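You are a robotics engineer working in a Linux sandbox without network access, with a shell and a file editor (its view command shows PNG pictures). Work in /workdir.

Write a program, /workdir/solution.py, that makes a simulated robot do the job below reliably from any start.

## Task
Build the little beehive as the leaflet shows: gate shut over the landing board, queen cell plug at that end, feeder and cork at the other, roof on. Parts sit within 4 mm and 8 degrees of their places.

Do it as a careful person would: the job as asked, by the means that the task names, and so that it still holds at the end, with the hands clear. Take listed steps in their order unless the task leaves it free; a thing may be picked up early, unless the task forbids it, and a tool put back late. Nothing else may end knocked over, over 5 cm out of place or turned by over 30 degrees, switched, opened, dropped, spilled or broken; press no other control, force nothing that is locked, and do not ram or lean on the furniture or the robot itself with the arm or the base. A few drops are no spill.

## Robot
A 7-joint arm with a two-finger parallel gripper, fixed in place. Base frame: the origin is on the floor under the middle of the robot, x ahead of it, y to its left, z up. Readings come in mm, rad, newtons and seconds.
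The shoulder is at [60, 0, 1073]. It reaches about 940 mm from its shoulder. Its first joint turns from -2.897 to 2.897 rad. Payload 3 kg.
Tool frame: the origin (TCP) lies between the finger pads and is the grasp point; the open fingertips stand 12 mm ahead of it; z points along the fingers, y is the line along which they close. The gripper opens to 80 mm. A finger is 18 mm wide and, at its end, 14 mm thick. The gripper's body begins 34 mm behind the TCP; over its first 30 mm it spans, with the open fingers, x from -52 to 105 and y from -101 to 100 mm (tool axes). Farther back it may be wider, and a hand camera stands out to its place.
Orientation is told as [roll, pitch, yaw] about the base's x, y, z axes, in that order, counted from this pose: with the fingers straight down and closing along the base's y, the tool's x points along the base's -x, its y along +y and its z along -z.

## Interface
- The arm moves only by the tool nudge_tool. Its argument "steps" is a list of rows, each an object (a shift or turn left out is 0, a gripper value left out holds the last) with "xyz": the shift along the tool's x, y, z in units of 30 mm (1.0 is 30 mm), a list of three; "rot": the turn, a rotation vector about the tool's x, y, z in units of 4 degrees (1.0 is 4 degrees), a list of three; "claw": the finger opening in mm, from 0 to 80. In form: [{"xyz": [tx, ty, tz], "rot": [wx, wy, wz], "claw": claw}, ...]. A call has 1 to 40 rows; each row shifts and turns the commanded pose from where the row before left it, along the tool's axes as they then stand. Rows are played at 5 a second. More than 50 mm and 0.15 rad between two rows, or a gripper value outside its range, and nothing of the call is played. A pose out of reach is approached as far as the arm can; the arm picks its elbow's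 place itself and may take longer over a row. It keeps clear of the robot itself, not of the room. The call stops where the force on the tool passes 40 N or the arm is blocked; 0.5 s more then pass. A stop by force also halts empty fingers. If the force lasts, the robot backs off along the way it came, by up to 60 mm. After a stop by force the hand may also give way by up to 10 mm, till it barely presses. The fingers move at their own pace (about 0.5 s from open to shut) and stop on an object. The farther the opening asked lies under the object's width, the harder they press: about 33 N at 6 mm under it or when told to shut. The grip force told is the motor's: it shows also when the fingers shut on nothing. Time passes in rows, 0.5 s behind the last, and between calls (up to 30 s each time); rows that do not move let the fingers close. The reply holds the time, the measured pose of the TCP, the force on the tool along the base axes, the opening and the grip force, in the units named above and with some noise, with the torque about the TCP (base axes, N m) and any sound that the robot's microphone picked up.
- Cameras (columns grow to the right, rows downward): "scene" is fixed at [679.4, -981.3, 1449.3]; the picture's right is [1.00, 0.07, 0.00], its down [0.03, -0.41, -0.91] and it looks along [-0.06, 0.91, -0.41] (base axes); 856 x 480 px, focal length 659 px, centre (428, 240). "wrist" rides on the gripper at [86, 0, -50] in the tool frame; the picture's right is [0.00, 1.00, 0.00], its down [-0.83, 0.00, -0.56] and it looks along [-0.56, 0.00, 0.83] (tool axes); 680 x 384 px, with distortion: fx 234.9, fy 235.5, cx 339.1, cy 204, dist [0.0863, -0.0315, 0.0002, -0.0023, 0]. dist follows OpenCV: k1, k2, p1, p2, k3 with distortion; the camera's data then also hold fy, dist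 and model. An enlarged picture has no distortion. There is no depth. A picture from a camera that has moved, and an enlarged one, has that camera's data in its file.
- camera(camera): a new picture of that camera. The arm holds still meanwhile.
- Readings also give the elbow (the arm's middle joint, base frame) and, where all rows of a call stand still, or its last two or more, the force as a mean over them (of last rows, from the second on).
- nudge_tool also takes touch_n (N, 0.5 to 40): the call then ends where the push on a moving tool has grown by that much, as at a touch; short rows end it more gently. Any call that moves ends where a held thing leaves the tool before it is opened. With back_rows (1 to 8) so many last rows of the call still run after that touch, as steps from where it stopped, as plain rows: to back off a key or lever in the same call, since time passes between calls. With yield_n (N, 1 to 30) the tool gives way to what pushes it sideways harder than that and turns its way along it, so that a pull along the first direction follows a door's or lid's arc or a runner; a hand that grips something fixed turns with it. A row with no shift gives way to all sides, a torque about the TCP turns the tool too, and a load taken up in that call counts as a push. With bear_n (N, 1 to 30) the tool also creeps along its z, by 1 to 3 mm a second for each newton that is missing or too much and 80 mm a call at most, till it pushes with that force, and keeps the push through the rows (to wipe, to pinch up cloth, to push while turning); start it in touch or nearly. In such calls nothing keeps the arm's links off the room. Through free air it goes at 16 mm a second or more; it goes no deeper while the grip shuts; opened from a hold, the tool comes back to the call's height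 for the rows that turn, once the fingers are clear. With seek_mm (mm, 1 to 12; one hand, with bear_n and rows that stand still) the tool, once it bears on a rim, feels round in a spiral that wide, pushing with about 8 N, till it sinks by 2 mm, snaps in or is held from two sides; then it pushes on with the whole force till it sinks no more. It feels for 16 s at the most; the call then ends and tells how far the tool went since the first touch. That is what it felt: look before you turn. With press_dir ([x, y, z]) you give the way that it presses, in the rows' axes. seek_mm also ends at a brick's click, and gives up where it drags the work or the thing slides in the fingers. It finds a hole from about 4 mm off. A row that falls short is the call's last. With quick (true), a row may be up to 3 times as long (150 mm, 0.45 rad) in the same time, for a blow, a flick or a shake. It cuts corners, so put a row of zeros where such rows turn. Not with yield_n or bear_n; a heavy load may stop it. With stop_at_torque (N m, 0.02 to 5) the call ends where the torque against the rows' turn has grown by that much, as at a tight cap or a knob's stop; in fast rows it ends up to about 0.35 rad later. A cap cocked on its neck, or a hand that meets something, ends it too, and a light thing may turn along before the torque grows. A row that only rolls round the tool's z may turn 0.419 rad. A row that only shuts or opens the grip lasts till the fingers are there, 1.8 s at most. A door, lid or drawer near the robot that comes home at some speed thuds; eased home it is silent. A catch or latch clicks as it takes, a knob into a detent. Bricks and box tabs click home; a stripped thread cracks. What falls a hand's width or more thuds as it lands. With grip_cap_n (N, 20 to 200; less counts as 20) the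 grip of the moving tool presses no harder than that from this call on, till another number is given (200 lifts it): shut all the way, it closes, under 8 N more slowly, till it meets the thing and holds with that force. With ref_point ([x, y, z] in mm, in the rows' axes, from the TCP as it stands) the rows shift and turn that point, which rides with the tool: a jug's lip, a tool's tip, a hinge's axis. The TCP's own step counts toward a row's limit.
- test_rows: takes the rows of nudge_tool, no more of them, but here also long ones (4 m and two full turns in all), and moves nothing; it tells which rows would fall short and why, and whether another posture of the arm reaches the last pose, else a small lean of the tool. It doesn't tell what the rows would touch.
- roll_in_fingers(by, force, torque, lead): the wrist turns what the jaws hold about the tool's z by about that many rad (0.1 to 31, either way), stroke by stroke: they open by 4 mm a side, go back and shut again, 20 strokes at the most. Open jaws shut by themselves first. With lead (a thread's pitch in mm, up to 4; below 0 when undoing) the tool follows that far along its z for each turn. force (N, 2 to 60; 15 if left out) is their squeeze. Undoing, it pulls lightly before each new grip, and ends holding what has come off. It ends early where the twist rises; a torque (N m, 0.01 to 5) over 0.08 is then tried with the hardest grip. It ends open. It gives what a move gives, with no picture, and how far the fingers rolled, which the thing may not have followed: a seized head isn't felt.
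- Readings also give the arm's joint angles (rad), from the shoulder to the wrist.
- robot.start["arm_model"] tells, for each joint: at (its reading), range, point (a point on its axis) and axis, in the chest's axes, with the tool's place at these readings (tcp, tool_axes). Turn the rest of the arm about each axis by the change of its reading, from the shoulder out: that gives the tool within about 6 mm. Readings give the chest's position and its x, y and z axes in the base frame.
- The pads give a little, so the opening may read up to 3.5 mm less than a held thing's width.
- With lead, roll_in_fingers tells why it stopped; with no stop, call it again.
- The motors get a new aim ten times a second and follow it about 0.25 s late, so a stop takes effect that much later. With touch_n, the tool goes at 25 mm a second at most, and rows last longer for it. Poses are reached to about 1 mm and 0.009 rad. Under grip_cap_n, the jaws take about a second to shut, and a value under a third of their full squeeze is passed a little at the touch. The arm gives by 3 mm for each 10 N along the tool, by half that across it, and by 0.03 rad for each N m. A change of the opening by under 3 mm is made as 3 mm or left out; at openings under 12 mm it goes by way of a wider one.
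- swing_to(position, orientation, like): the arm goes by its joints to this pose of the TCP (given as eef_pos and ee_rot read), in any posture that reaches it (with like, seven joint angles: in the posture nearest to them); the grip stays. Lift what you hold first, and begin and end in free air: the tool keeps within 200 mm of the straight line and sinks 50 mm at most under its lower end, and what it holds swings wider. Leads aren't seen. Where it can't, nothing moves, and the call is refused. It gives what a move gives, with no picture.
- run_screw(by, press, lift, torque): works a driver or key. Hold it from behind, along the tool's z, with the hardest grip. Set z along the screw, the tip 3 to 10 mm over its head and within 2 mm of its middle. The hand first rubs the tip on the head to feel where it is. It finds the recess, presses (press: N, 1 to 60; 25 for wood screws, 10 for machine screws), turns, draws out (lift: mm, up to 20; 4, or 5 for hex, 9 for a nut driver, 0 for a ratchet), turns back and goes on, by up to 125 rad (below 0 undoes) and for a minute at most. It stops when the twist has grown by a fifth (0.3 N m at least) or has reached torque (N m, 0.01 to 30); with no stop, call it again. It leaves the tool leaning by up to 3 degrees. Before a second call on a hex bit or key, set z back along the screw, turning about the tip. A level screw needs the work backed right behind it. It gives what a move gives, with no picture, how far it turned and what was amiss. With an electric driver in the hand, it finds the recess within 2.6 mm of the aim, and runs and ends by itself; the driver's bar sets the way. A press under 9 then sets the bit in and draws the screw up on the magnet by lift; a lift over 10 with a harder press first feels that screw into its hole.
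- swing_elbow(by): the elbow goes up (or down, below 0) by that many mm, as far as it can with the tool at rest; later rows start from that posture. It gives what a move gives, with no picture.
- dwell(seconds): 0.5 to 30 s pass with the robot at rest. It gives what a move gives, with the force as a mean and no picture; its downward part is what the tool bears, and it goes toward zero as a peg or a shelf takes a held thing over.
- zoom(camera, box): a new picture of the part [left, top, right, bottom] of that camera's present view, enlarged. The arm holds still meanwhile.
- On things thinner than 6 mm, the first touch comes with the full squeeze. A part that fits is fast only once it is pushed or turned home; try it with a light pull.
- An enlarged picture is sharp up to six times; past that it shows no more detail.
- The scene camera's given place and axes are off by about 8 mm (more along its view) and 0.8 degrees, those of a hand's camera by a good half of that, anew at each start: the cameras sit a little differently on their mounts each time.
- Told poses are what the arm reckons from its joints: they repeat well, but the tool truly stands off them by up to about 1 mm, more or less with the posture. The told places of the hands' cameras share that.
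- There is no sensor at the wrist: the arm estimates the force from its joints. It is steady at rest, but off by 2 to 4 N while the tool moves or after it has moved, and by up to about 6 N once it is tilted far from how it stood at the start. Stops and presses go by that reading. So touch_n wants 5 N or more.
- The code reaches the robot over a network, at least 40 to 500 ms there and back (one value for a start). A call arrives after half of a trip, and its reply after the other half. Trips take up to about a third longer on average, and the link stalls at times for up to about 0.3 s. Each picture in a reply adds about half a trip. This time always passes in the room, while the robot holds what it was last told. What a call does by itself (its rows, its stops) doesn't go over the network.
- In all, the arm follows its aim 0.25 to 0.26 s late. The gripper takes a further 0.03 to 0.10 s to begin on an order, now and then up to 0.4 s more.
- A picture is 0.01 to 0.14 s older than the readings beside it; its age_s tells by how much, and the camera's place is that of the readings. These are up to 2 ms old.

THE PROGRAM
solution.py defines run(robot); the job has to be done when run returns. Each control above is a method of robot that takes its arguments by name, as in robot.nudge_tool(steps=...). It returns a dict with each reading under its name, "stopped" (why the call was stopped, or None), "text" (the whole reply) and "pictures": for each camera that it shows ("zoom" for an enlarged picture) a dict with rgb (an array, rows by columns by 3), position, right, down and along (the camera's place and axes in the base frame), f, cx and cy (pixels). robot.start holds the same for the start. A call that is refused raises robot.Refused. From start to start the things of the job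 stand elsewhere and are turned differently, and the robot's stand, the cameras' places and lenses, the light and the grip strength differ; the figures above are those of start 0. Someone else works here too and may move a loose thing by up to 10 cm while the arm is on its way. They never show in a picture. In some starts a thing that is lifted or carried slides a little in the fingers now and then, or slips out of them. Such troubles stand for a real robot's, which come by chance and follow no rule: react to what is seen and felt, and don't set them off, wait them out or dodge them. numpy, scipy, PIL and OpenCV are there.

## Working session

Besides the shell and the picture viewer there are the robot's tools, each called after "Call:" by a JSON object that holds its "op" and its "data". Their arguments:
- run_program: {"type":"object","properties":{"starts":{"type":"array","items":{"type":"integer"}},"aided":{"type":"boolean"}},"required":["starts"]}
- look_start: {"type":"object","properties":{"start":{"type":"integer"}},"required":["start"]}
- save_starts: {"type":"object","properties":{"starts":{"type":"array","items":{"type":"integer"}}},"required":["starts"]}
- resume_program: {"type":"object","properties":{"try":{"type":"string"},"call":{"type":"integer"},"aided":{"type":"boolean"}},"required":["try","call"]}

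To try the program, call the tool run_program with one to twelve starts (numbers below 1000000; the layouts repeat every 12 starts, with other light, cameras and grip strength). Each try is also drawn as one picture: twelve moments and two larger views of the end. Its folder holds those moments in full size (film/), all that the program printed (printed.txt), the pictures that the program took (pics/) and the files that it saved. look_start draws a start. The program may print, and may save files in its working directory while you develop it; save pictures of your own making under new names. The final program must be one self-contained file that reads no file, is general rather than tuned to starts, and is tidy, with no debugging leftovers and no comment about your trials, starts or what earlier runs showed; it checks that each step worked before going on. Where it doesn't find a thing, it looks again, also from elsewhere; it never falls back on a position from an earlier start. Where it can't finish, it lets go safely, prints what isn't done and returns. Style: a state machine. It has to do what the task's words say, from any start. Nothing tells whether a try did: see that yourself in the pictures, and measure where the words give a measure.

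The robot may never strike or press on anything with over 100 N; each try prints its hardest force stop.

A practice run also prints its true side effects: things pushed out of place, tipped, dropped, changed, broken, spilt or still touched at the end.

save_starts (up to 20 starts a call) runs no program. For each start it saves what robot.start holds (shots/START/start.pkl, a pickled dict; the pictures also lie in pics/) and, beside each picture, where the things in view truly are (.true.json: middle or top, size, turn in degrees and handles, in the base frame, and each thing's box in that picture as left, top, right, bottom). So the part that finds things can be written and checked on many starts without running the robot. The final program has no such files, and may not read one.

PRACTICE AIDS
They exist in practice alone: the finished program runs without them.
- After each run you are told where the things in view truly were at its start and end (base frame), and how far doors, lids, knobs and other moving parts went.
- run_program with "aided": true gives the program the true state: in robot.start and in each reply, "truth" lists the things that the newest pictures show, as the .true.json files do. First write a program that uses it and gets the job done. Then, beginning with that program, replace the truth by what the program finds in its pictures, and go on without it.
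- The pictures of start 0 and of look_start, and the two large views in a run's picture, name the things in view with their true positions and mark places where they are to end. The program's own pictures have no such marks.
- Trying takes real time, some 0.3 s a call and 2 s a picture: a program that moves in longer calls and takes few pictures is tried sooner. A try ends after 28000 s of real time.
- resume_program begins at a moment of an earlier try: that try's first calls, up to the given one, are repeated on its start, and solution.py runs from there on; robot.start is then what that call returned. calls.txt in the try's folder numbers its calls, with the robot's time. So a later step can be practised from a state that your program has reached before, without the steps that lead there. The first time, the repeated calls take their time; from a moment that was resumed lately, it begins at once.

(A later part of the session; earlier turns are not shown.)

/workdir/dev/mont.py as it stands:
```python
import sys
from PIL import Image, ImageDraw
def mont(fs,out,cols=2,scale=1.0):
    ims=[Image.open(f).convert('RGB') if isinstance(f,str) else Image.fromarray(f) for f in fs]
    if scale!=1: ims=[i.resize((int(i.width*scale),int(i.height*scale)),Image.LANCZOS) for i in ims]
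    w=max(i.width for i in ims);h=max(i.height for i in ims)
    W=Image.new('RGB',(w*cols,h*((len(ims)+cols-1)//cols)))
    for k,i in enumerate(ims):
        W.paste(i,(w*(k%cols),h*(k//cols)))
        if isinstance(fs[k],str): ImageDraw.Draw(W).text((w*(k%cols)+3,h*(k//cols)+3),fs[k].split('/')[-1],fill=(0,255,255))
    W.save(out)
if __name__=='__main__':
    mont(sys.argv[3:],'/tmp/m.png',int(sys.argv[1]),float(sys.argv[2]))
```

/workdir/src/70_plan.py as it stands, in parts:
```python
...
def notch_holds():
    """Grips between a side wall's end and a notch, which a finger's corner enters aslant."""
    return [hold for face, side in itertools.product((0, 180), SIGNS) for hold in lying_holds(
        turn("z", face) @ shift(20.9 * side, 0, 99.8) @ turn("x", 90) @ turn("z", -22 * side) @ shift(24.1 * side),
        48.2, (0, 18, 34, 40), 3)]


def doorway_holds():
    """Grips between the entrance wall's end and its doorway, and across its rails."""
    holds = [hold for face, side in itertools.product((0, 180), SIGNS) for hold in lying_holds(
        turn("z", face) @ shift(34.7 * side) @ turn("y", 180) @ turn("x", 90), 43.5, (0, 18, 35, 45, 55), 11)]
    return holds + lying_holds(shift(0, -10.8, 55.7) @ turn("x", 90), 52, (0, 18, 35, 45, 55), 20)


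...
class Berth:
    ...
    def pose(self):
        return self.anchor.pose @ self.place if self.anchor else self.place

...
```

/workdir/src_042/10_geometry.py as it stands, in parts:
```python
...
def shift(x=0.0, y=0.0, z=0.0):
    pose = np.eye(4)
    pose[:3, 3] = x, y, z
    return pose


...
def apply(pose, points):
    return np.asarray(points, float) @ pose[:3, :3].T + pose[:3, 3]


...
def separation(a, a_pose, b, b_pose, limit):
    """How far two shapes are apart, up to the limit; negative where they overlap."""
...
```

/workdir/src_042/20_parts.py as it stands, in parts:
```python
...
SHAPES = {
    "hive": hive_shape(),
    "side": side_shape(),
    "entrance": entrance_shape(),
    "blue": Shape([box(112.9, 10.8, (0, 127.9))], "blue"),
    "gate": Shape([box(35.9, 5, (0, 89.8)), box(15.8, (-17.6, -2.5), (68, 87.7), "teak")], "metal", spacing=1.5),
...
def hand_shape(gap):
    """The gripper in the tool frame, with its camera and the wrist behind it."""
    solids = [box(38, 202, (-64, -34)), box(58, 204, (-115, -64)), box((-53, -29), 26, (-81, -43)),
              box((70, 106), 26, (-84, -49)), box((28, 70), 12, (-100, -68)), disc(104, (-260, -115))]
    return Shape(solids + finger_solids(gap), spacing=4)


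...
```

```bash
cd /workdir; sed -n 1,300p src/80_build.py
```

```text
# ---------------------------------------------------------------- the leaflet's steps


@dataclasses.dataclass
class Step:
    """A part and its place: on the hive, between its side walls, or on an earlier step's part.

    Where the fingers have no room at that place, the part is let go a little aside.
    """
    name: str
    kind: str
    on: str
    place: np.ndarray
    berth: dict
    aside: np.ndarray = dataclasses.field(default_factory=shift)


def foot_inward(degrees):
    """Swings the gate about its top, with its foot towards the wall."""
    return shift(z=85) @ turn("x", degrees) @ shift(z=-85)


WALL = dict(stops=(148, 132), tolerance=(0.55, 0.55))
HUNG = dict(stops=(110, 15), opening=3.4, room=-1.5, force=5)
LOOSE = dict(tolerance=(0.7, 0.7), opening=4.4, room=-0.5, force=5)
PEG = dict(stops=(50, 14), tolerance=(0.25, 0.25), force=8, seated=6.5)
STEPS = [
    Step("first side wall", "side", "hive", shift(66, 0, FLOOR_TOP) @ turn("z", 90), WALL),
    Step("second side wall", "side", "hive", shift(-66, 0, FLOOR_TOP) @ turn("z", 90), WALL),
    Step("entrance wall", "entrance", "hive", shift(0, -74, FLOOR_TOP), WALL),
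    Step("blue wall", "blue", "hive", shift(0, 74, FLOOR_TOP), WALL),
    Step("gate", "gate", "entrance wall", shift(y=-8.65),
         dict(tolerance=(0.4, 1.2), drop=True, room=0.5, force=5, slant=-0.14), shift(y=-1.2) @ foot_inward(3.7)),
    Step("first frame", "frame", "walls", shift(0, -45, 38), dict(LOOSE, stops=(100, 8)), shift(0, 14.5, 10)),
    Step("second frame", "frame", "walls", shift(0, -15, 38), HUNG),
    Step("third frame", "frame", "walls", shift(0, 15, 38), HUNG),
    Step("feeder", "feeder", "walls", shift(0, 45, 38), dict(LOOSE, stops=(95, 8), drop=True, slant=0.08),
         shift(0, -11, 17.5)),
    Step("first cover", "cover", "walls", shift(0, -29.9, 116), dict(LOOSE, stops=(55, 8), drop=True),
         shift(0, 17, 4.5)),
    Step("second cover", "cover", "walls", shift(0, 29.3, 116), dict(LOOSE, stops=(40, 8), drop=True),
         shift(0, 0.6, 23) @ turn("x", 14)),
    Step("queen cell plug", "plug", "first cover", shift(z=16), PEG),
    Step("cork", "cork", "second cover", shift(z=16), PEG),
    Step("roof", "roof", "hive", shift(z=131), dict(stops=(45,), tolerance=(0.8, 0.8))),
]

# How parts are apt to come to rest short of their places.
HITCHES = {
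    "gate": [*(shift(z=height) for height in (10, 20, 30, 40)),
             *(shift(x, -9) @ foot_inward(-lean) for x in (-12, -6, 0, 6, 12) for lean in (0, 8, 16))],
    "first frame": [shift(0, 14.5, 10)],
    "feeder": [shift(0, -11, 10)],
    "first cover": [shift(y=17)],
    "second cover": [shift(0, y + 28 * side, 8) @ turn("x", -18 * side) @ shift(0, -28 * side, -8)
                     for y, side in ((-4, 1), (3, -1))],
    "queen cell plug": [shift(z=height) for height in (4, 9)],
    "cork": [shift(z=height) for height in (4, 9)],
}

IN_HAND = spread(1.0, 0.35, 1.0, 0.35, 1.2, 0.35)
SLID_IN_HAND = spread(6, 0.4, 6, 0.4, 8, 0.4)
SEARCH = tuple(shift(x * size, y * size) for size in (0.7, 1.3) for x, y in ((1, 0), (-1, 0), (0, 1), (0, -1)))
GATE_SEARCH = tuple(shift(x) @ foot_inward(2 * k) for k, x in enumerate((0, 0.7, -0.7, 1.3, -1.3), 1))
EAR_PLAY = 1.5  # an ear that sticks out farther is in the way of the covers' lips
MOST_SETBACKS, MOST_MOVES = 8, 18


def misplacement(body, pose, goal):
    """How far the body's middle is from where the goal has it, and by how many degrees it is turned."""
    offset = apply(inv(goal) @ pose, body.shape.middle) - body.shape.middle
    if SYMMETRY.get(body.kind) is ALL_ROUND:
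        return offset, angle_between(pose[:3, 2], goal[:3, 2])
    return offset, min(apart(pose, goal @ turn("z", yaw))[1] for yaw in SYMMETRY.get(body.kind, (0, 180)))


class Builder:
    """The state machine.  Each state is a method that returns the next one."""

    def __init__(self, robot):
        self.scene = Scene(robot)
        self.arm, self.planner = self.scene.arm, Planner(self.scene)
        self.built = {}
        self.step = self.part = self.hold = self.grip = self.home = self.berth = self.once_released = None
        self.pull = self.shunt = None
        self.hand_views = []
        self.setbacks = self.moves = 0

    def run(self):
        """Whatever goes wrong in a state is told and leads to recovery, or at last to giving up."""
        state = self.survey
        while state and self.setbacks <= MOST_SETBACKS + 3:
            try:
                log("STATE", state.__name__, self.step and self.step.name)
                state = state()
            except Exception as trouble:
                log("SETBACK", __import__("traceback").format_exc() * (type(trouble) is not Setback), trouble)
                print(f"{type(trouble).__name__}: {trouble}")
                self.setbacks += 1
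                state = self.recover
        if state:
            self.give_up()

    # -- where things belong

    @property
    def hive(self):
        return self.scene.one("hive")

    def seat(self, step):
        """The body that the step's part goes onto, and the part's pose in that body's frame."""
        if step.on == "walls":
            first, second = (apply(inv(self.hive.pose) @ self.built[name].pose, 95 * UP)
                             for name in ("first side wall", "second side wall"))
            return self.hive, shift(*(first + second)[:2] / 2) @ turn("z", heading(first - second)) @ step.place
        return self.built.get(step.on, self.hive), step.place

    def berths(self):
        """Where the part may be let go.  The gate's foot is led along its wall into the rails, where it slides home."""
        step, part = self.step, self.part
        anchor, place = self.seat(step)
        upright = (part.pose[2, 2] > 0.9) if not part.held else (abs(part.pose[2, 2]) > 0.93)
        if part.kind == "gate":
            place = inv(self.hive.pose) @ anchor.pose @ place @ step.aside
            return [Berth(self.hive, raised(place, height), (135 - height, 61 - height), search=GATE_SEARCH,
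                          price=height, **step.berth) for height in (45, 46.3, 47.5)]
        if part.kind in PEGS and not upright:
            return Berth(anchor, raised(place, 4.5), (45, 24), (0.35, 0.35), drop=True, opening=6, room=1,
                         search=SEARCH).turns(range(0, 360, 15))
        return Berth(anchor, place @ step.aside, search=SEARCH, **step.berth).turns(SYMMETRY.get(part.kind, (0, 180)))

    # -- states

    def survey(self):
        self.scene.survey()
        return self.choose

    def choose(self):
        """Takes the leaflet's next step and the nearest loose part for it."""
        checkpoint(self)
        self.step = next((step for step in STEPS if step.name not in self.built), None)
        self.part, self.setbacks, self.moves = None, 0, 0
        self.planner.mishaps.clear()
        return self.locate if self.step else self.finish

    def locate(self):
        """Makes sure that a part for the step is known; one that may lie in many ways gets a close look."""
        scene, kind = self.scene, self.step.kind
        if self.part is None:
            loose = [body for body in scene.every(kind) if body not in self.built.values()]
            if not loose:
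                scene.take_stock(scene.sweep(turned=-6 if self.setbacks % 2 else 4))
                raise Setback(f"the {self.step.name} was not in sight")
            self.part = min(loose, key=self.effort)
        if kind in ("gate", *PEGS):
            self.sight(self.part, scene.views_of(self.part, None, 200, 35))
        if kind in PEGS and self.part.pose[2, 2] < -0.9:
            spun = [self.part.pose @ turn("z", yaw) for yaw in ALL_ROUND]
            costs = [min(self.planner.pick_cost(self.part, pose, hold) for hold in HOLDS[kind]) for pose in spun]
            self.part.pose = spun[np.argmin(costs)]
        return self.plan

    def effort(self, body):
        """Orders loose parts of one kind: first those that can be gripped, then the upright, then the nearer."""
        blocked = all(self.planner.pick_cost(body, body.pose, hold) == np.inf for hold in HOLDS[body.kind])
        return blocked, body.pose[2, 2] < 0.9, np.linalg.norm(body.middle - self.arm.shoulder)

    def plan(self):
        """Chooses the part's next move: a usual grip if there is one, else a drag, a rescue or a shift of the hive."""
        planner, part, berths = self.planner, self.part, self.berths()
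        self.count_move()
        route = planner.route(part, berths)
        if route:
            self.once_released = self.check if route[1].anchor else self.locate
        else:
            servable = functools.partial(planner.servable, part, berths)
            self.shunt = None if servable() else planner.haul(servable)
            if self.shunt:
                return self.haul
            self.pull = planner.pull(part, berths)
            if part.kind in PEGS or not (self.pull or part.kind in WALLS):
                route, self.once_released = planner.rescue(part), self.recover
                log("  RESCUE", route and route[0].width)
        if route:
            self.hold, self.berth = route
            log("  route hold", six(self.hold.approach), "tool polar", self.arm.polar(self.part.pose @ self.hold.approach),
                "berth", self.berth.anchor and self.berth.anchor.kind, self.arm.polar(self.berth.pose @ self.hold.pose))
            return self.grasp
        if self.pull:
            return self.drag
        if part not in self.hive.riders and not planner.picks(part, HOLDS[part.kind]):
            self.shunt = planner.haul(lambda: bool(planner.picks(part, HOLDS[part.kind])))
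        if not self.shunt:
            raise Setback(f"there is no grip on the {self.step.name}")
        return self.haul

    def count_move(self):
        self.moves += 1
        if self.moves > MOST_MOVES:
            raise Setback(f"the {self.step.name} does not get to its place")

    def sight(self, body, views, distance=3, angle=3):
        """Fits a resting body to new pictures, as it rested before or as it may have tilted."""
        before, lean = body.pose, LEANS.get(body.kind, 0.1)
        if body.kind not in RACKED:
            body.put(self.scene.rested(body))
        fit_either(body, views, self.scene.bodies, spread(distance, distance, 0.4, *[min(lean, 0.7)] * 2, angle),
                   spread(distance, distance, 2.5, *[max(lean, 2)] * 2, angle), 0.18)
        merit = merit_of(body, views, self.scene.bodies)
        log("  sight", body.kind, round(merit, 2), six(inv(before) @ body.pose))
        overlay(views[-1], self.scene.bodies, "sight_" + body.kind)
        if merit < (FOUND - 0.12 if body.kind in PEGS and len(views) == 1 else FOUND):
            body.put(before)
            body.lost = True
            raise Setback(f"the {body.kind} is not where it was")
        sunk = self.scene.table - apply(body.pose, body.shape.points)[:, 2].min()
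        if body.kind in PEGS and body.pose[2, 2] > 0.98:
            sunk = self.scene.rested(body)[2, 3] - body.pose[2, 3]
        body.put(raised(body.pose, max(0, sunk)))

    def grasp(self):
        """Looks at the part once more from just above it, grips it and lifts it."""
        scene, arm, part, hold = self.scene, self.arm, self.part, self.hold
        arm.fingers(hold.opening)
        scene.travel(standoff(part.pose @ hold.approach))
        for _ in range(3):
            before = part.pose
            self.sight(part, [scene.shoot(part)])
            if max(apart(before, part.pose)) < 3:
                break
            if self.planner.pick_cost(part, part.pose, hold) == np.inf:
                return self.plan
            arm.go(standoff(part.pose @ hold.approach), rest=1)
        tool = part.pose @ hold.approach
        arm.go(standoff(tool, 28))
        if not arm.feel(tool, 8, 25):
            arm.move(standoff(tool))
            self.planner.mishaps[hold] += 1
            raise Setback(f"the fingers met something at the {self.step.name}")
        arm.fingers(0)
        log("  gap", arm.gap, "squeeze", arm.squeeze)
        if arm.squeeze < 5 or not -4.5 < arm.gap - hold.width < 2.5:
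            arm.fingers(hold.opening)
            arm.move(standoff(tool))
            self.planner.mishaps[hold] += 1
            raise Setback(f"the fingers missed the {self.step.name}")
        if part in self.hive.riders:
            self.hive.riders.remove(part)
        else:
            self.home = Berth(None, part.pose, (35,), (0.7, 0.7), opening=hold.opening - hold.width, room=1, force=5)
        self.grip = part.pose = inv(hold.pose)
        self.hand_views = []
        part.held = True
        aside = self.planner.way_out(tool)
        if aside.any():
            log("  way out", aside)
            arm.feel(shift(*aside + 2 * UP) @ tool, 8)
        arm.go(raised(arm.aim, 35), speed=60, rest=1)
        self.still_held()
        self.sight_in_hand(scene.shoot(part, margin=30))
        part.pose, self.hand_views = self.grip, []
        return self.carry

    def still_held(self):
        if self.arm.gap < max(self.hold.width - 6, 1.5):
            self.part.pose, self.part.held = self.arm.pose @ self.part.pose, False
            raise Setback(f"the {self.step.name} slipped out of the fingers")

    def tool_for(self, height, offset=np.eye(4)):
        return self.berth.over(height) @ offset @ inv(self.part.pose)

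    def carry(self):
        """Takes the part over its berth; it comes down to the hive only if that is still in its place."""
        scene, tool = self.scene, self.tool_for(self.berth.stops[0])
        self.still_held()
        if self.berth.anchor and self.part.kind != "roof":
            scene.travel(scene.cruising(tool, -6))
            self.still_held()
            scene.confirm(self.hive, [scene.shoot(self.hive)])
        scene.travel(self.tool_for(self.berth.stops[0]))
        return self.insert

    def sight_in_hand(self, view):
        """Fits the held part to the picture, as it was gripped or as it may have slid since."""
        part, bodies = self.part, self.scene.bodies
        part.pose = self.grip
        if fit_either(part, [view], bodies, IN_HAND, SLID_IN_HAND):
            log("  SLID")
            self.grip, self.hand_views = part.pose, []
        if part.kind == "gate" and self.berth.anchor:
            self.find_sag(view)
        if part.kind not in PEGS and edge_share(part, [view], bodies) < 0.42:
            self.find_swung(view)
        self.hand_views = self.hand_views[:2] + [view]
        settle({part: IN_HAND}, self.hand_views, bodies)
        log("  in hand %.2f" % edge_share(part, [view], bodies), six(part.pose @ self.hold.pose))

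    def find_sag(self, view):
        """Finds how far the held gate's foot has sagged outward; the pose that explains most edges wins."""
```

```bash
cd /workdir; sed -n 300,600p src/80_build.py
```

```text
        """Finds how far the held gate's foot has sagged outward; the pose that explains most edges wins."""
        part, bodies, found = self.part, self.scene.bodies, []
        for start in (part.pose, *(inv(self.hold.pose) @ foot_inward(-sag) for sag in range(0, 16, 3))):
            part.pose = start
            fit(part, [view], bodies, IN_HAND)
            inward = np.degrees(untwist(self.hold.pose @ part.pose)[3])
            found.append(((edge_marks(part, [view], bodies) - 0.4).sum() - 2 * max(inward, 0), part.pose))
        self.grip = part.pose = max(found, key=lambda pair: pair[0])[1]
        self.hand_views = []

    def find_swung(self, view):
        """Finds a held part that has swung far round in the fingers; it is a setback if its berth no longer suits."""
        part, hold, found = self.part, self.hold, [(FOUND, self.part.pose)]
        pads = [(-7, 0, FINGERTIP - 2), (7, 0, FINGERTIP - 2), (0, 0, 0)]
        for angle, depth in itertools.product(range(-90, 91, 10), (0, 10, 20)):
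            part.pose = turn("y", angle) @ shift(z=depth) @ inv(hold.pose)
            share = fit(part, [view], self.scene.bodies, SLID_IN_HAND)
            if part.shape.distance(apply(inv(part.pose), pads)).min() < hold.width / 2:
                found.append((share, part.pose))
        self.grip = part.pose = max(found, key=lambda pair: pair[0])[1]
        self.hand_views = []
        log("  SWUNG", round(max(share for share, _ in found), 2), six(part.pose @ hold.pose))
        swung = Hold(inv(part.pose), hold.width, hold.width)
        if len(found) > 1 and self.planner.place_cost(part, self.berth, swung) == np.inf:
            raise Setback(f"the {self.step.name} has swung round in the fingers")

    def line_up(self, height, offset=np.eye(4)):
        """Brings the held part over its berth, by pictures that show both."""
        scene, part, berth = self.scene, self.part, self.berth
        for share in (1, 0.8, 0.6, 0.6, 0.6):
            goal = blend(self.arm.aim, self.tool_for(height, offset), share)
            guard = dict(touch_n=15) if goal[2, 3] < self.arm.aim[2, 3] - 10 else {}
            self.arm.go(goal, speed=25 if guard else 90, rest=1, **guard)
            self.still_held()
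            mouth = Body(part.kind, raised(berth.pose, berth.stops[-1] - 10))
            view = scene.shoot(part, mouth, margin=30)
            last = height == berth.stops[-1]
            if not (last and berth.anchor and part.kind == "gate"):
                self.sight_in_hand(view)
            if berth.anchor and part.kind != "roof" and view.pose[2, 3] > berth.pose[2, 3] + 15:
                fit(berth.anchor, [view], scene.bodies, on_table(1.5, 0.7))
                log("  anchor %.2f" % edge_share(berth.anchor, [view], scene.bodies), six(berth.anchor.pose)[[0, 1, 5]])
            error = inv(self.tool_for(height, offset) @ part.pose) @ view.tool @ part.pose
            points = part.shape.points
            if berth.anchor:
                points = points[points[:, 2] < part.shape.low[2] + 5]
            miss = abs(apply(error, points) - points)[:, :2].max(0)
            log("  line", round(height), "miss", miss, six(error))
            overlay(view, scene.bodies, "line_" + part.kind)
            if (miss < np.minimum(np.multiply(berth.tolerance, 1 if last else 4), 2)).all():
                return

    def insert(self):
        """Lines the part up and feels its way down; where it catches, tries again a little to the side."""
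        arm, berth = self.arm, self.berth
        for height in berth.stops[:-1]:
            self.line_up(height)
        for offset in (np.eye(4), *berth.search):
            self.line_up(berth.stops[-1], offset)
            start = arm.aim
            end = raised(start, self.tool_for(0 if berth.drop else -3)[2, 3] - start[2, 3])
            for force in (berth.force, berth.force + 5):
                arm.feel(end, force, 25)
                self.still_held()
                height = arm.pose[2, 3] - self.tool_for(0)[2, 3]
                log("  down", six(offset)[[0, 1, 3]], "height %.1f" % height, FORCE[0])
                if height < berth.seated:
                    return self.release
                if height > berth.stops[-1] - 8:
                    break
            arm.go(start, speed=60)
        if berth.anchor:
            self.planner.mishaps[self.hold] += 1
        else:
            self.planner.uneven.append(berth.pose)
        raise Setback(f"the {self.step.name} does not go in")

    def release(self):
        arm, part, berth = self.arm, self.part, self.berth
        arm.fingers(self.hold.width + berth.opening)
        part.pose, part.held = berth.pose @ berth.sway, False
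        if berth.anchor:
            self.hive.riders.append(part)
        arm.go(raised(arm.aim, 25), speed=50)
        arm.go(self.arm.within_reach(raised(arm.aim, 45), 4), rest=1)
        return self.once_released

    def measure(self):
        """Looks at the part on the hive from two sides; tells how far it is from its place."""
        scene, part = self.scene, self.part
        released = inv(self.hive.pose) @ part.pose
        anchor, place = self.seat(self.step)
        part.pose = anchor.pose @ place
        small = part.shape.radius < 40
        views = scene.views_of(part, None, 200 if small else 240, 75 if small else 55, 8)
        if scene.confirm(self.hive, views):
            self.moves += 4  # a move that shifts the hive is not to be made often
        anchor, place = self.seat(self.step)
        goal, results = anchor.pose @ place, []
        for guess in (goal, self.hive.pose @ released, *(goal @ hitch for hitch in HITCHES.get(self.step.name, ()))):
            for doubt, handicap in ((spread(1.5, 1.5, 1.5, 0.3, 0.3, 1), 0), (spread(2, 2, 3, 3, 3, 2), 0.07)):
                part.pose = guess
                fit(part, views, scene.bodies, doubt)
                overlap = -1.5 - separation(part.shape, part.pose, self.hive.shape, self.hive.pose, -1.5)
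                merit = merit_of(part, views, scene.bodies) + 0.03 * (guess is goal) - handicap - 0.15 * overlap
                results.append((merit, part.pose))
        merit, part.pose = max(results, key=lambda result: result[0])
        offset, angle = misplacement(part, part.pose, goal)
        log("  measure", np.round([m for m, _ in results], 2), offset, round(angle, 1))
        overlay(views[0], scene.bodies, "check0_" + part.kind)
        overlay(views[-1], scene.bodies, "check1_" + part.kind)
        if merit < 0.5:
            self.hive.riders.remove(part)
            part.lost = True
            raise Setback(f"the {self.step.name} is not at its place")
        return offset, angle

    def check(self):
        """Accepts the step, or chooses how to set the part right."""
        offset, angle = self.measure()
        leeway, across = 1.25 if self.moves > 2 else 1, abs(offset[0])
        sticks_out = (self.part.kind in ("frame", "feeder") and across > (EAR_PLAY if self.moves < 5 else 2.5)
                      and max(abs(offset[1:])) < max(across, 2.5))
        if np.linalg.norm([*offset[:2], max(offset[2], 0)]) < 2.9 * leeway and angle < 5 * leeway and not sticks_out:
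            self.built[self.step.name] = self.part
            return self.choose
        self.count_move()
        if self.step.on == "walls" and np.linalg.norm(offset) < 30:
            return self.centre if sticks_out else self.shove
        if np.linalg.norm(offset[:2]) < 4 and angle < 8 and self.part.kind in ("gate", *PEGS):
            return self.press
        return self.locate

    def push(self, goal, start, end, tips, opening):
        """Lowers the fingertips to the height at the start and pushes on to the end, both in the goal's frame."""
        scene, arm = self.scene, self.arm
        spots = start, end, end + 4 * unit(start - end)
        tools = [[goal @ shift(*spot, tips + FINGERTIP) @ turn("z", yaw) @ DOWN for spot in spots] for yaw in ACROSS]
        start, end, back = min(tools, key=lambda poses: self.planner.strain(poses[0]))
        arm.fingers(opening)
        scene.travel(raised(start, 50))
        if scene.confirm(self.hive, [scene.shoot(self.hive)]):
            return self.check
        arm.go(raised(start, 22))
        if arm.feel(start, 6, 25):
            arm.feel(end, 10, 12)
            log("  shoved", FORCE[0], six(inv(end) @ arm.pose))
            arm.move(back, speed=30)
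        arm.go(raised(arm.aim, 60))
        return self.check

    def shove(self):
        """Pushes a part along the side walls, with the sides of the open fingers, until it is home."""
        part, (anchor, place) = self.part, self.seat(self.step)
        relative = inv(anchor.pose @ place) @ part.pose
        points, way = apply(relative, part.shape.cloud), -np.sign(apply(relative, part.shape.middle)[1])
        tips = (135.5 if self.step.name == "second cover" else 126) - place[2, 3]
        points = points[(points[:, 2] > tips) & (abs(points[:, 0]) < 45)]
        if not len(points):
            return self.locate
        start, end = (points[:, 1] * way).min() - 13, (part.shape.points[:, 1] * way).min() - 8.3
        return self.push(anchor.pose @ place, np.array([0, way * start]), np.array([0, way * end]), tips, 44)

    def centre(self):
        """Pushes a hanging part, by the ear that sticks out of the side wall, to the hive's middle."""
        anchor, place = self.seat(self.step)
        offset = apply(inv(anchor.pose @ place) @ self.part.pose, self.part.shape.middle)[0]
        end = np.array([np.sign(offset) * 84.6, 0])
        return self.push(anchor.pose @ place, end + (offset + 4 * np.sign(offset), 0), end, 76, 0)

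    def press(self):
        """Presses a part home with the shut fingers."""
        scene, arm, part = self.scene, self.arm, self.part
        anchor, place = self.seat(self.step)
        top = 0, -11 if part.kind == "gate" else 0, part.shape.high[2]
        point, end = apply(part.pose, top), apply(anchor.pose @ place, top)
        yaws = ACROSS if part.kind == "gate" else ALL_ROUND
        tools = [shift(*point + FINGERTIP * UP) @ turn("z", heading(self.hive.pose[:3, 0]) + yaw) @ DOWN
                 for yaw in yaws]
        rooms = [scene.room_for(hand_shape(0), raised(pose, -8), [part]) for pose in tools]
        tool = tools[np.argmin([self.planner.strain(pose) - room / 5 for pose, room in zip(tools, rooms)])]
        arm.fingers(0)
        scene.travel(raised(tool, 45))
        arm.go(raised(tool, 6))
        arm.feel(raised(tool, end[2] - point[2] - 12), 10 if part.kind == "gate" else min(15 + 8 * self.moves, 39), 15)
        log("  pressed", FORCE[0], six(inv(tool) @ arm.pose))
        arm.go(raised(tool, 60))
        return self.check

    def drag(self):
        """Draws the part, if it is out of reach or hemmed in, or else a neighbour over the table by its top."""
        scene, arm, (part, tool, stroke) = self.scene, self.arm, self.pull
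        log("  drag", part.kind, arm.polar(tool), stroke)
        arm.fingers(0)
        scene.travel(standoff(tool, 40))
        before = part.pose
        self.sight(part, [scene.shoot(part)])
        if max(apart(before, part.pose)) > 8:
            return self.plan
        arm.go(raised(tool, 8))
        arm.move(raised(tool, -10), speed=4, touch_n=6)
        arm.move(raised(arm.aim, -1.5), speed=2.5)
        down, touched = (inv(arm.aim)[:3, :3] @ -UP).tolist(), arm.pose
        way = [arm.aim] * 4 + divide(arm.aim, [shift(*stroke) @ arm.aim], 6)
        arm.follow(way, bear_n=7 if part.kind in PEGS else 10, press_dir=down)
        arm.aim, stroke = arm.pose, (arm.pose - touched)[:3, 3] * (1, 1, 0)
        arm.move(raised(arm.aim, 20))
        arm.move(standoff(arm.aim, 50))
        part.pose = shift(*stroke * (0.5 if part.kind in PEGS else 0.85)) @ part.pose
        self.sight(part, scene.views_of(part, (0,), 240, 40), 10, 5)
        log("  dragged", (part.pose - before)[:3, 3], six(inv(before) @ part.pose)[3:])
        return self.plan

    def haul(self):
        """Slides the hive, if it is out of reach or in the way, over the table by one of its posts."""
        scene, arm, hive, (hold, stroke) = self.scene, self.arm, self.hive, self.shunt
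        log("  haul", six(hold.pose), stroke)
        arm.fingers(hold.opening)
        scene.travel(standoff(hive.pose @ hold.pose))
        if scene.confirm(hive, [scene.shoot(hive)]):
            return self.plan
        tool = hive.pose @ hold.pose
        arm.go(standoff(tool, 28))
        if arm.feel(tool, 8, 25):
            arm.fingers(0)
            arm.move(shift(*stroke + UP) @ tool, speed=15, touch_n=25)
            log("  hauled", arm.gap, FORCE[0], (arm.pose - tool)[:3, 3])
            arm.fingers(hold.opening)
            hive.put(shift(*(arm.pose - tool)[:2, 3]) @ hive.pose)
        arm.go(raised(arm.aim, 70), speed=60)
        scene.confirm(hive, scene.views_of(hive, (-40, 40), 280))
        return self.locate

    def recover(self):
        """Sets a held part down, gets the hand clear and finds the hive and the part anew."""
        scene, arm, part = self.scene, self.arm, self.part
        if scene.load:
            self.still_held()
            arm.move(scene.cruising(arm.aim), speed=60)
            self.berth, self.once_released = self.planner.refuge(part, self.hold.width, self.home), self.recover
            return self.carry if self.berth else self.put_back
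        arm.move(scene.cruising(arm.aim), speed=100)
        if self.setbacks > MOST_SETBACKS:
            return self.give_up
        if abs(arm.joints[2]) > 1:
            arm.move(scene.lifted(arm.aim, CRUISE + 170))
            arm.untwine()
        if not self.step:
            return self.survey
        if fit(self.hive, scene.views_of(self.hive, (0,), 300), scene.bodies, on_table(3, 1.5)) < STILL_THERE:
            scene.refind(self.hive)
        if part in self.hive.riders:
            return self.check
        for body in [body for body in scene.bodies if body.lost] or [part] * bool(part):
            scene.refind(body)
            log("  refound", body.kind, body.middle.round(), "up", body.pose[2, :3])
        self.part = None
        return self.locate

    def put_back(self):
        """Takes a part that sits askew in the fingers back to where it came from."""
        self.scene.travel(self.arm.within_reach(self.scene.lifted(self.home.pose @ self.hold.pose, 80), 4))
        self.let_go()
        return self.recover

    def let_go(self):
        """Lowers the held part until it touches and opens the fingers there."""
        arm, part = self.arm, self.part
        arm.feel(raised(arm.aim, -self.scene.lowest(arm.aim) - 3), 5, 25)
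        arm.fingers(self.hold.width + 10)
        part.pose, part.held = arm.pose @ part.pose, False

    def finish(self):
        self.arm.move(self.scene.cruising(self.arm.aim, 80))
        print("The hive is built.")

    def give_up(self):
        """Gets the hand free and tells what is not done."""
        with contextlib.suppress(self.arm.robot.Refused):
            if self.scene.load:
                self.let_go()
            self.arm.move(raised(self.arm.aim, 100), speed=60)
        print("Not done:", ", ".join(step.name for step in STEPS if step.name not in self.built))


def run(robot):
    Builder(robot).run()
```

```bash
cd /workdir; cat > dev/t_holds.py <<'E'
exec(open('/workdir/dev/sim.py').read())
for kind,holds in (('side',notch_holds()),('entrance',doorway_holds())):
    S=SHAPES[kind]
    for h in holds:
        shut=separation(hand_shape(round(h.width)),h.pose,S,np.eye(4),9)
        op=min(separation(hand_shape(round(h.opening)),shift(*(-h.pose[:3,2]*d))@h.pose,S,np.eye(4),9) for d in (0,5,15))
        pts=apply(h.pose,hand_shape(round(h.opening)).points)
        print(kind,h.pose[:3,3].round(1),'z',h.pose[:3,2].round(2),'x',h.pose[:3,0].round(2),'shut %.1f open %.1f'%(shut,op),'y range',pts[:,1].min().round(1),pts[:,1].max().round(1))
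E
python3 dev/t_holds.py
```

```text
side [45.5 -8.1 96.3] z [0. 1. 0.] x [-0.37  0.   -0.93] shut -0.1 open 1.4 y range -268.1 3.9
side [45.5 -8.1 96.3] z [-0.  1. -0.] x [0.37 0.   0.93] shut -0.1 open 1.1 y range -268.1 3.9
side [ 46.7 -10.3  99.4] z [-0.12  0.95 -0.29] x [-0.36 -0.31 -0.88] shut -0.1 open 1.3 y range -273.5 3.9
side [ 46.7 -10.3  99.4] z [-0.12  0.95 -0.29] x [0.36 0.31 0.88] shut -0.1 open 1.1 y range -273.5 3.9
side [ 47.  -11.1 100.1] z [-0.21  0.83 -0.52] x [-0.31 -0.56 -0.77] shut 0.4 open 1.1 y range -255.5 3.9
side [ 47.  -11.1 100.1] z [-0.21  0.83 -0.52] x [0.31 0.56 0.77] shut 0.2 open 0.8 y range -255.5 7.6
side [ 46.6 -11.1  99. ] z [-0.24  0.77 -0.6 ] x [-0.29 -0.64 -0.71] shut 0.1 open 1.2 y range -243.5 3.9
side [ 46.6 -11.1  99. ] z [-0.24  0.77 -0.6 ] x [0.29 0.64 0.71] shut 0.4 open 1.2 y range -243.5 19.5
side [-45.5  -8.1  96.3] z [-0.  1.  0.] x [ 0.37  0.   -0.93] shut -0.1 open 1.4 y range -268.1 3.9
side [-45.5  -8.1  96.3] z [ 0.  1. -0.] x [-0.37  0.    0.93] shut -0.1 open 1.1 y range -268.1 3.9
side [-46.7 -10.3  99.4] z [ 0.12  0.95 -0.29] x [ 0.36 -0.31 -0.88] shut -0.1 open 1.3 y range -273.5 3.9
side [-46.7 -10.3  99.4] z [ 0.12  0.95 -0.29] x [-0.36  0.31  0.88] shut -0.1 open 1.1 y range -273.5 3.9
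side [-47.  -11.1 100.1] z [ 0.21  0.83 -0.52] x [ 0.31 -0.56 -0.77] shut 0.4 open 1.1 y range -255.5 3.9
side [-47.  -11.1 100.1] z [ 0.21  0.83 -0.52] x [-0.31  0.56  0.77] shut 0.2 open 0.8 y range -255.5 7.6
side [-46.6 -11.1  99. ] z [ 0.24  0.77 -0.6 ] x [ 0.29 -0.64 -0.71] shut 0.1 open 1.2 y range -243.5 3.9
side [-46.6 -11.1  99. ] z [ 0.24  0.77 -0.6 ] x [-0.29  0.64  0.71] shut 0.4 open 1.2 y range -243.5 19.5
side [-45.5   8.1  96.3] z [-0. -1.  0.] x [ 0.37 -0.   -0.93] shut -0.1 open 1.4 y range -3.9 268.1
side [-45.5   8.1  96.3] z [-0. -1. -0.] x [-0.37 -0.    0.93] shut -0.1 open 1.1 y range -3.9 268.1
side [-46.7  10.3  99.4] z [ 0.12 -0.95 -0.29] x [ 0.36  0.31 -0.88] shut -0.1 open 2.1 y range -3.9 273.5
side [-46.7  10.3  99.4] z [ 0.12 -0.95 -0.29] x [-0.36 -0.31  0.88] shut -0.1 open 1.1 y range -3.9 273.5
side [-47.   11.1 100.1] z [ 0.21 -0.83 -0.52] x [ 0.31  0.56 -0.77] shut -0.1 open 1.4 y range -3.9 255.5
side [-47.   11.1 100.1] z [ 0.21 -0.83 -0.52] x [-0.31 -0.56  0.77] shut -0.1 open 0.8 y range -7.6 255.5
side [-46.6  11.1  99. ] z [ 0.24 -0.77 -0.6 ] x [ 0.29  0.64 -0.71] shut -0.1 open 1.9 y range -3.9 243.5
side [-46.6  11.1  99. ] z [ 0.24 -0.77 -0.6 ] x [-0.29 -0.64  0.71] shut -0.1 open 1.9 y range -19.5 243.5
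side [45.5  8.1 96.3] z [-0. -1.  0.] x [-0.37 -0.   -0.93] shut -0.1 open 1.4 y range -3.9 268.1
side [45.5  8.1 96.3] z [-0. -1. -0.] x [ 0.37 -0.    0.93] shut -0.1 open 1.1 y range -3.9 268.1
side [46.7 10.3 99.4] z [-0.12 -0.95 -0.29] x [-0.36  0.31 -0.88] shut -0.1 open 2.1 y range -3.9 273.5
side [46.7 10.3 99.4] z [-0.12 -0.95 -0.29] x [ 0.36 -0.31  0.88] shut -0.1 open 1.1 y range -3.9 273.5
side [ 47.   11.1 100.1] z [-0.21 -0.83 -0.52] x [-0.31  0.56 -0.77] shut -0.1 open 1.4 y range -3.9 255.5
side [ 47.   11.1 100.1] z [-0.21 -0.83 -0.52] x [ 0.31 -0.56  0.77] shut -0.1 open 0.8 y range -7.6 255.5
side [46.6 11.1 99. ] z [-0.24 -0.77 -0.6 ] x [-0.29  0.64 -0.71] shut -0.1 open 1.9 y range -3.9 243.5
side [46.6 11.1 99. ] z [-0.24 -0.77 -0.6 ] x [ 0.29 -0.64  0.71] shut -0.1 open 1.9 y range -19.5 243.5
entrance [34.7 -8.1  2. ] z [ 0.  1. -0.] x [-0.  0.  1.] shut 0.2 open 2.7 y range -268.1 3.9
entrance [34.7 -8.1  2. ] z [0. 1. 0.] x [-0.  0. -1.] shut 0.2 open 2.7 y range -268.1 3.9
entrance [ 34.7 -10.3  -1.3] z [-0.    0.95  0.31] x [-0.   -0.31  0.95] shut 0.2 open 2.7 y range -273.5 3.9
entrance [ 34.7 -10.3  -1.3] z [-0.    0.95  0.31] x [-0.    0.31 -0.95] shut 0.2 open 2.7 y range -273.5 3.9
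entrance [ 34.7 -11.1  -1.8] z [-0.    0.82  0.57] x [-0.   -0.57  0.82] shut 0.2 open 1.5 y range -253.7 3.9
entrance [ 34.7 -11.1  -1.8] z [-0.    0.82  0.57] x [-0.    0.57 -0.82] shut 0.2 open 1.5 y range -253.7 9.6
entrance [ 34.7 -10.9  -0.4] z [-0.    0.71  0.71] x [-0.   -0.71  0.71] shut 0.2 open 1.8 y range -231.4 3.9
entrance [ 34.7 -10.9  -0.4] z [-0.    0.71  0.71] x [-0.    0.71 -0.71] shut 0.2 open 1.8 y range -231.4 29.4
entrance [ 34.7 -10.4  -0.2] z [-0.    0.57  0.82] x [-0.   -0.82  0.57] shut 0.2 open 1.8 y range -201.8 8.4
entrance [ 34.7 -10.4  -0.2] z [-0.    0.57  0.82] x [-0.    0.82 -0.57] shut 0.2 open 1.8 y range -201.8 48.4
entrance [-34.7  -8.1   2. ] z [ 0.  1. -0.] x [-0.  0.  1.] shut 0.2 open 2.7 y range -268.1 3.9
entrance [-34.7  -8.1   2. ] z [0. 1. 0.] x [-0.  0. -1.] shut 0.2 open 2.7 y range -268.1 3.9
entrance [-34.7 -10.3  -1.3] z [-0.    0.95  0.31] x [-0.   -0.31  0.95] shut 0.2 open 2.7 y range -273.5 3.9
entrance [-34.7 -10.3  -1.3] z [-0.    0.95  0.31] x [-0.    0.31 -0.95] shut 0.2 open 2.7 y range -273.5 3.9
entrance [-34.7 -11.1  -1.8] z [-0.    0.82  0.57] x [-0.   -0.57  0.82] shut 0.2 open 1.5 y range -253.7 3.9
entrance [-34.7 -11.1  -1.8] z [-0.    0.82  0.57] x [-0.    0.57 -0.82] shut 0.2 open 1.5 y range -253.7 9.6
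entrance [-34.7 -10.9  -0.4] z [-0.    0.71  0.71] x [-0.   -0.71  0.71] shut 0.2 open 1.8 y range -231.4 3.9
entrance [-34.7 -10.9  -0.4] z [-0.    0.71  0.71] x [-0.    0.71 -0.71] shut 0.2 open 1.8 y range -231.4 29.4
entrance [-34.7 -10.4  -0.2] z [-0.    0.57  0.82] x [-0.   -0.82  0.57] shut 0.2 open 1.8 y range -201.8 8.4
entrance [-34.7 -10.4  -0.2] z [-0.    0.57  0.82] x [-0.    0.82 -0.57] shut 0.2 open 1.8 y range -201.8 48.4
entrance [-34.7   8.1   2. ] z [-0. -1. -0.] x [ 0. -0.  1.] shut 0.2 open 3.0 y range -3.9 268.1
entrance [-34.7   8.1   2. ] z [-0. -1.  0.] x [ 0. -0. -1.] shut 0.2 open 3.0 y range -3.9 268.1
entrance [-34.7  10.3  -1.3] z [-0.   -0.95  0.31] x [0.   0.31 0.95] shut 0.2 open 3.0 y range -3.9 273.5
entrance [-34.7  10.3  -1.3] z [-0.   -0.95  0.31] x [ 0.   -0.31 -0.95] shut 0.2 open 3.0 y range -3.9 273.5
entrance [-34.7  11.1  -1.8] z [-0.   -0.82  0.57] x [0.   0.57 0.82] shut 0.2 open 1.5 y range -3.9 253.7
entrance [-34.7  11.1  -1.8] z [-0.   -0.82  0.57] x [ 0.   -0.57 -0.82] shut 0.2 open 1.5 y range -9.6 253.7
entrance [-34.7  10.9  -0.4] z [-0.   -0.71  0.71] x [0.   0.71 0.71] shut 0.2 open 1.8 y range -3.9 231.4
entrance [-34.7  10.9  -0.4] z [-0.   -0.71  0.71] x [-0.   -0.71 -0.71] shut 0.2 open 1.8 y range -29.4 231.4
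entrance [-34.7  10.4  -0.2] z [-0.   -0.57  0.82] x [0.   0.82 0.57] shut 0.2 open 1.8 y range -8.4 201.8
entrance [-34.7  10.4  -0.2] z [-0.   -0.57  0.82] x [-0.   -0.82 -0.57] shut 0.2 open 1.8 y range -48.4 201.8
entrance [34.7  8.1  2. ] z [-0. -1. -0.] x [ 0. -0.  1.] shut 0.2 open 3.0 y range -3.9 268.1
entrance [34.7  8.1  2. ] z [-0. -1.  0.] x [ 0. -0. -1.] shut 0.2 open 3.0 y range -3.9 268.1
entrance [34.7 10.3 -1.3] z [-0.   -0.95  0.31] x [0.   0.31 0.95] shut 0.2 open 3.0 y range -3.9 273.5
entrance [34.7 10.3 -1.3] z [-0.   -0.95  0.31] x [ 0.   -0.31 -0.95] shut 0.2 open 3.0 y range -3.9 273.5
entrance [34.7 11.1 -1.8] z [-0.   -0.82  0.57] x [0.   0.57 0.82] shut 0.2 open 1.5 y range -3.9 253.7
entrance [34.7 11.1 -1.8] z [-0.   -0.82  0.57] x [ 0.   -0.57 -0.82] shut 0.2 open 1.5 y range -9.6 253.7
entrance [34.7 10.9 -0.4] z [-0.   -0.71  0.71] x [0.   0.71 0.71] shut 0.2 open 1.8 y range -3.9 231.4
entrance [34.7 10.9 -0.4] z [-0.   -0.71  0.71] x [-0.   -0.71 -0.71] shut 0.2 open 1.8 y range -29.4 231.4
entrance [34.7 10.4 -0.2] z [-0.   -0.57  0.82] x [0.   0.82 0.57] shut 0.2 open 1.8 y range -8.4 201.8
entrance [34.7 10.4 -0.2] z [-0.   -0.57  0.82] x [-0.   -0.82 -0.57] shut 0.2 open 1.8 y range -48.4 201.8
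entrance [  0.  -18.9  44.7] z [0. 1. 0.] x [-0.  0. -1.] shut 0.0 open 1.5 y range -278.9 -6.9
entrance [  0.  -18.9  44.7] z [-0.  1. -0.] x [0. 0. 1.] shut -0.0 open 1.5 y range -278.9 -6.9
entrance [  0.  -21.1  48. ] z [-0.    0.95 -0.31] x [-0.   -0.31 -0.95] shut 0.0 open 1.4 y range -284.3 -6.9
entrance [  0.  -21.1  48. ] z [-0.    0.95 -0.31] x [0.   0.31 0.95] shut -0.0 open 1.4 y range -284.3 -6.9
entrance [  0.  -21.9  48.5] z [-0.    0.82 -0.57] x [-0.   -0.57 -0.82] shut 0.0 open 1.5 y range -264.5 -6.9
entrance [  0.  -21.9  48.5] z [-0.    0.82 -0.57] x [0.   0.57 0.82] shut 0.0 open 1.5 y range -264.5 -1.2
entrance [  0.  -21.7  47.1] z [-0.    0.71 -0.71] x [-0.   -0.71 -0.71] shut 0.0 open 1.5 y range -242.2 -6.9
entrance [  0.  -21.7  47.1] z [-0.    0.71 -0.71] x [0.   0.71 0.71] shut -0.0 open 1.5 y range -242.2 18.6
entrance [  0.  -21.2  46.9] z [-0.    0.57 -0.82] x [-0.   -0.82 -0.57] shut -3.0 open -3.0 y range -212.6 -2.4
entrance [  0.  -21.2  46.9] z [-0.    0.57 -0.82] x [0.   0.82 0.57] shut -0.0 open 1.5 y range -212.6 37.6
```

```bash
cd /workdir; cat dev/x_notch.py; ls dev/L2
```

```text
def notch_holds(leans,skew=22,poke=3.0):
    holds=[]
    width=(43.55+poke*np.sin(np.radians(skew)))/np.cos(np.radians(skew))
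    for side,face,lean in itertools.product(SIGNS,(0,180),leans):
        reach=9*np.cos(np.radians(lean))+FINGERTIP*np.sin(np.radians(lean))
        lying=turn('z',face)@shift(20.9*side,0,99.8)@turn('x',90)@turn('z',-skew*side)
        holds+=[Hold(lying@h.pose,width,width+10,8) for h in pinches((side*width/2,reach-poke,lowest_corner(lean)[1]-3.9),width,width,ACROSS,lean)]
    return holds
_plan=Builder.plan
LE=[0,22,30]
def plan(self):
    if self.part.pose[2,2]>0.9: return _plan(self)
    if not LE: return None
    sc,arm,part=self.scene,self.arm,self.part
    lean=LE.pop(0)
    self.sight(part,sc.views_of(part,None,200,35))
    picks=self.planner.picks(part,notch_holds([lean]))
    log('PICKS',lean,len(picks))
    if not picks: return self.plan
    self.hold=picks[0][0];self.berth=Berth(None,part.pose,(30,))
    log('tool',six(inv(part.pose)@part.pose@self.hold.pose),arm.polar(part.pose@self.hold.pose))
    self.grasp()
    low=raised(arm.aim,-35)
    for h in (70,125):
        arm.go(raised(low,h),speed=40,rest=3);self.sight_in_hand(sc.shoot(part,margin=90));log('AT',h,arm.gap,arm.squeeze)
        overlay(sc.shoot(part,margin=120),sc.bodies,'hang%d'%lean)
    arm.robot.camera(camera='scene')
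    arm.feel(low,5,25);self.let_go();arm.move(raised(arm.aim,60));part.lost=True
    return self.recover
Builder.plan=plan
ck1000.pkl
ck1001.pkl
ck1002.pkl
ck1003.pkl
ck1004.pkl
ck1005.pkl
ck1006.pkl
ck1007.pkl
ck1008.pkl
ck1009.pkl
ck1010.pkl
ck1011.pkl
```

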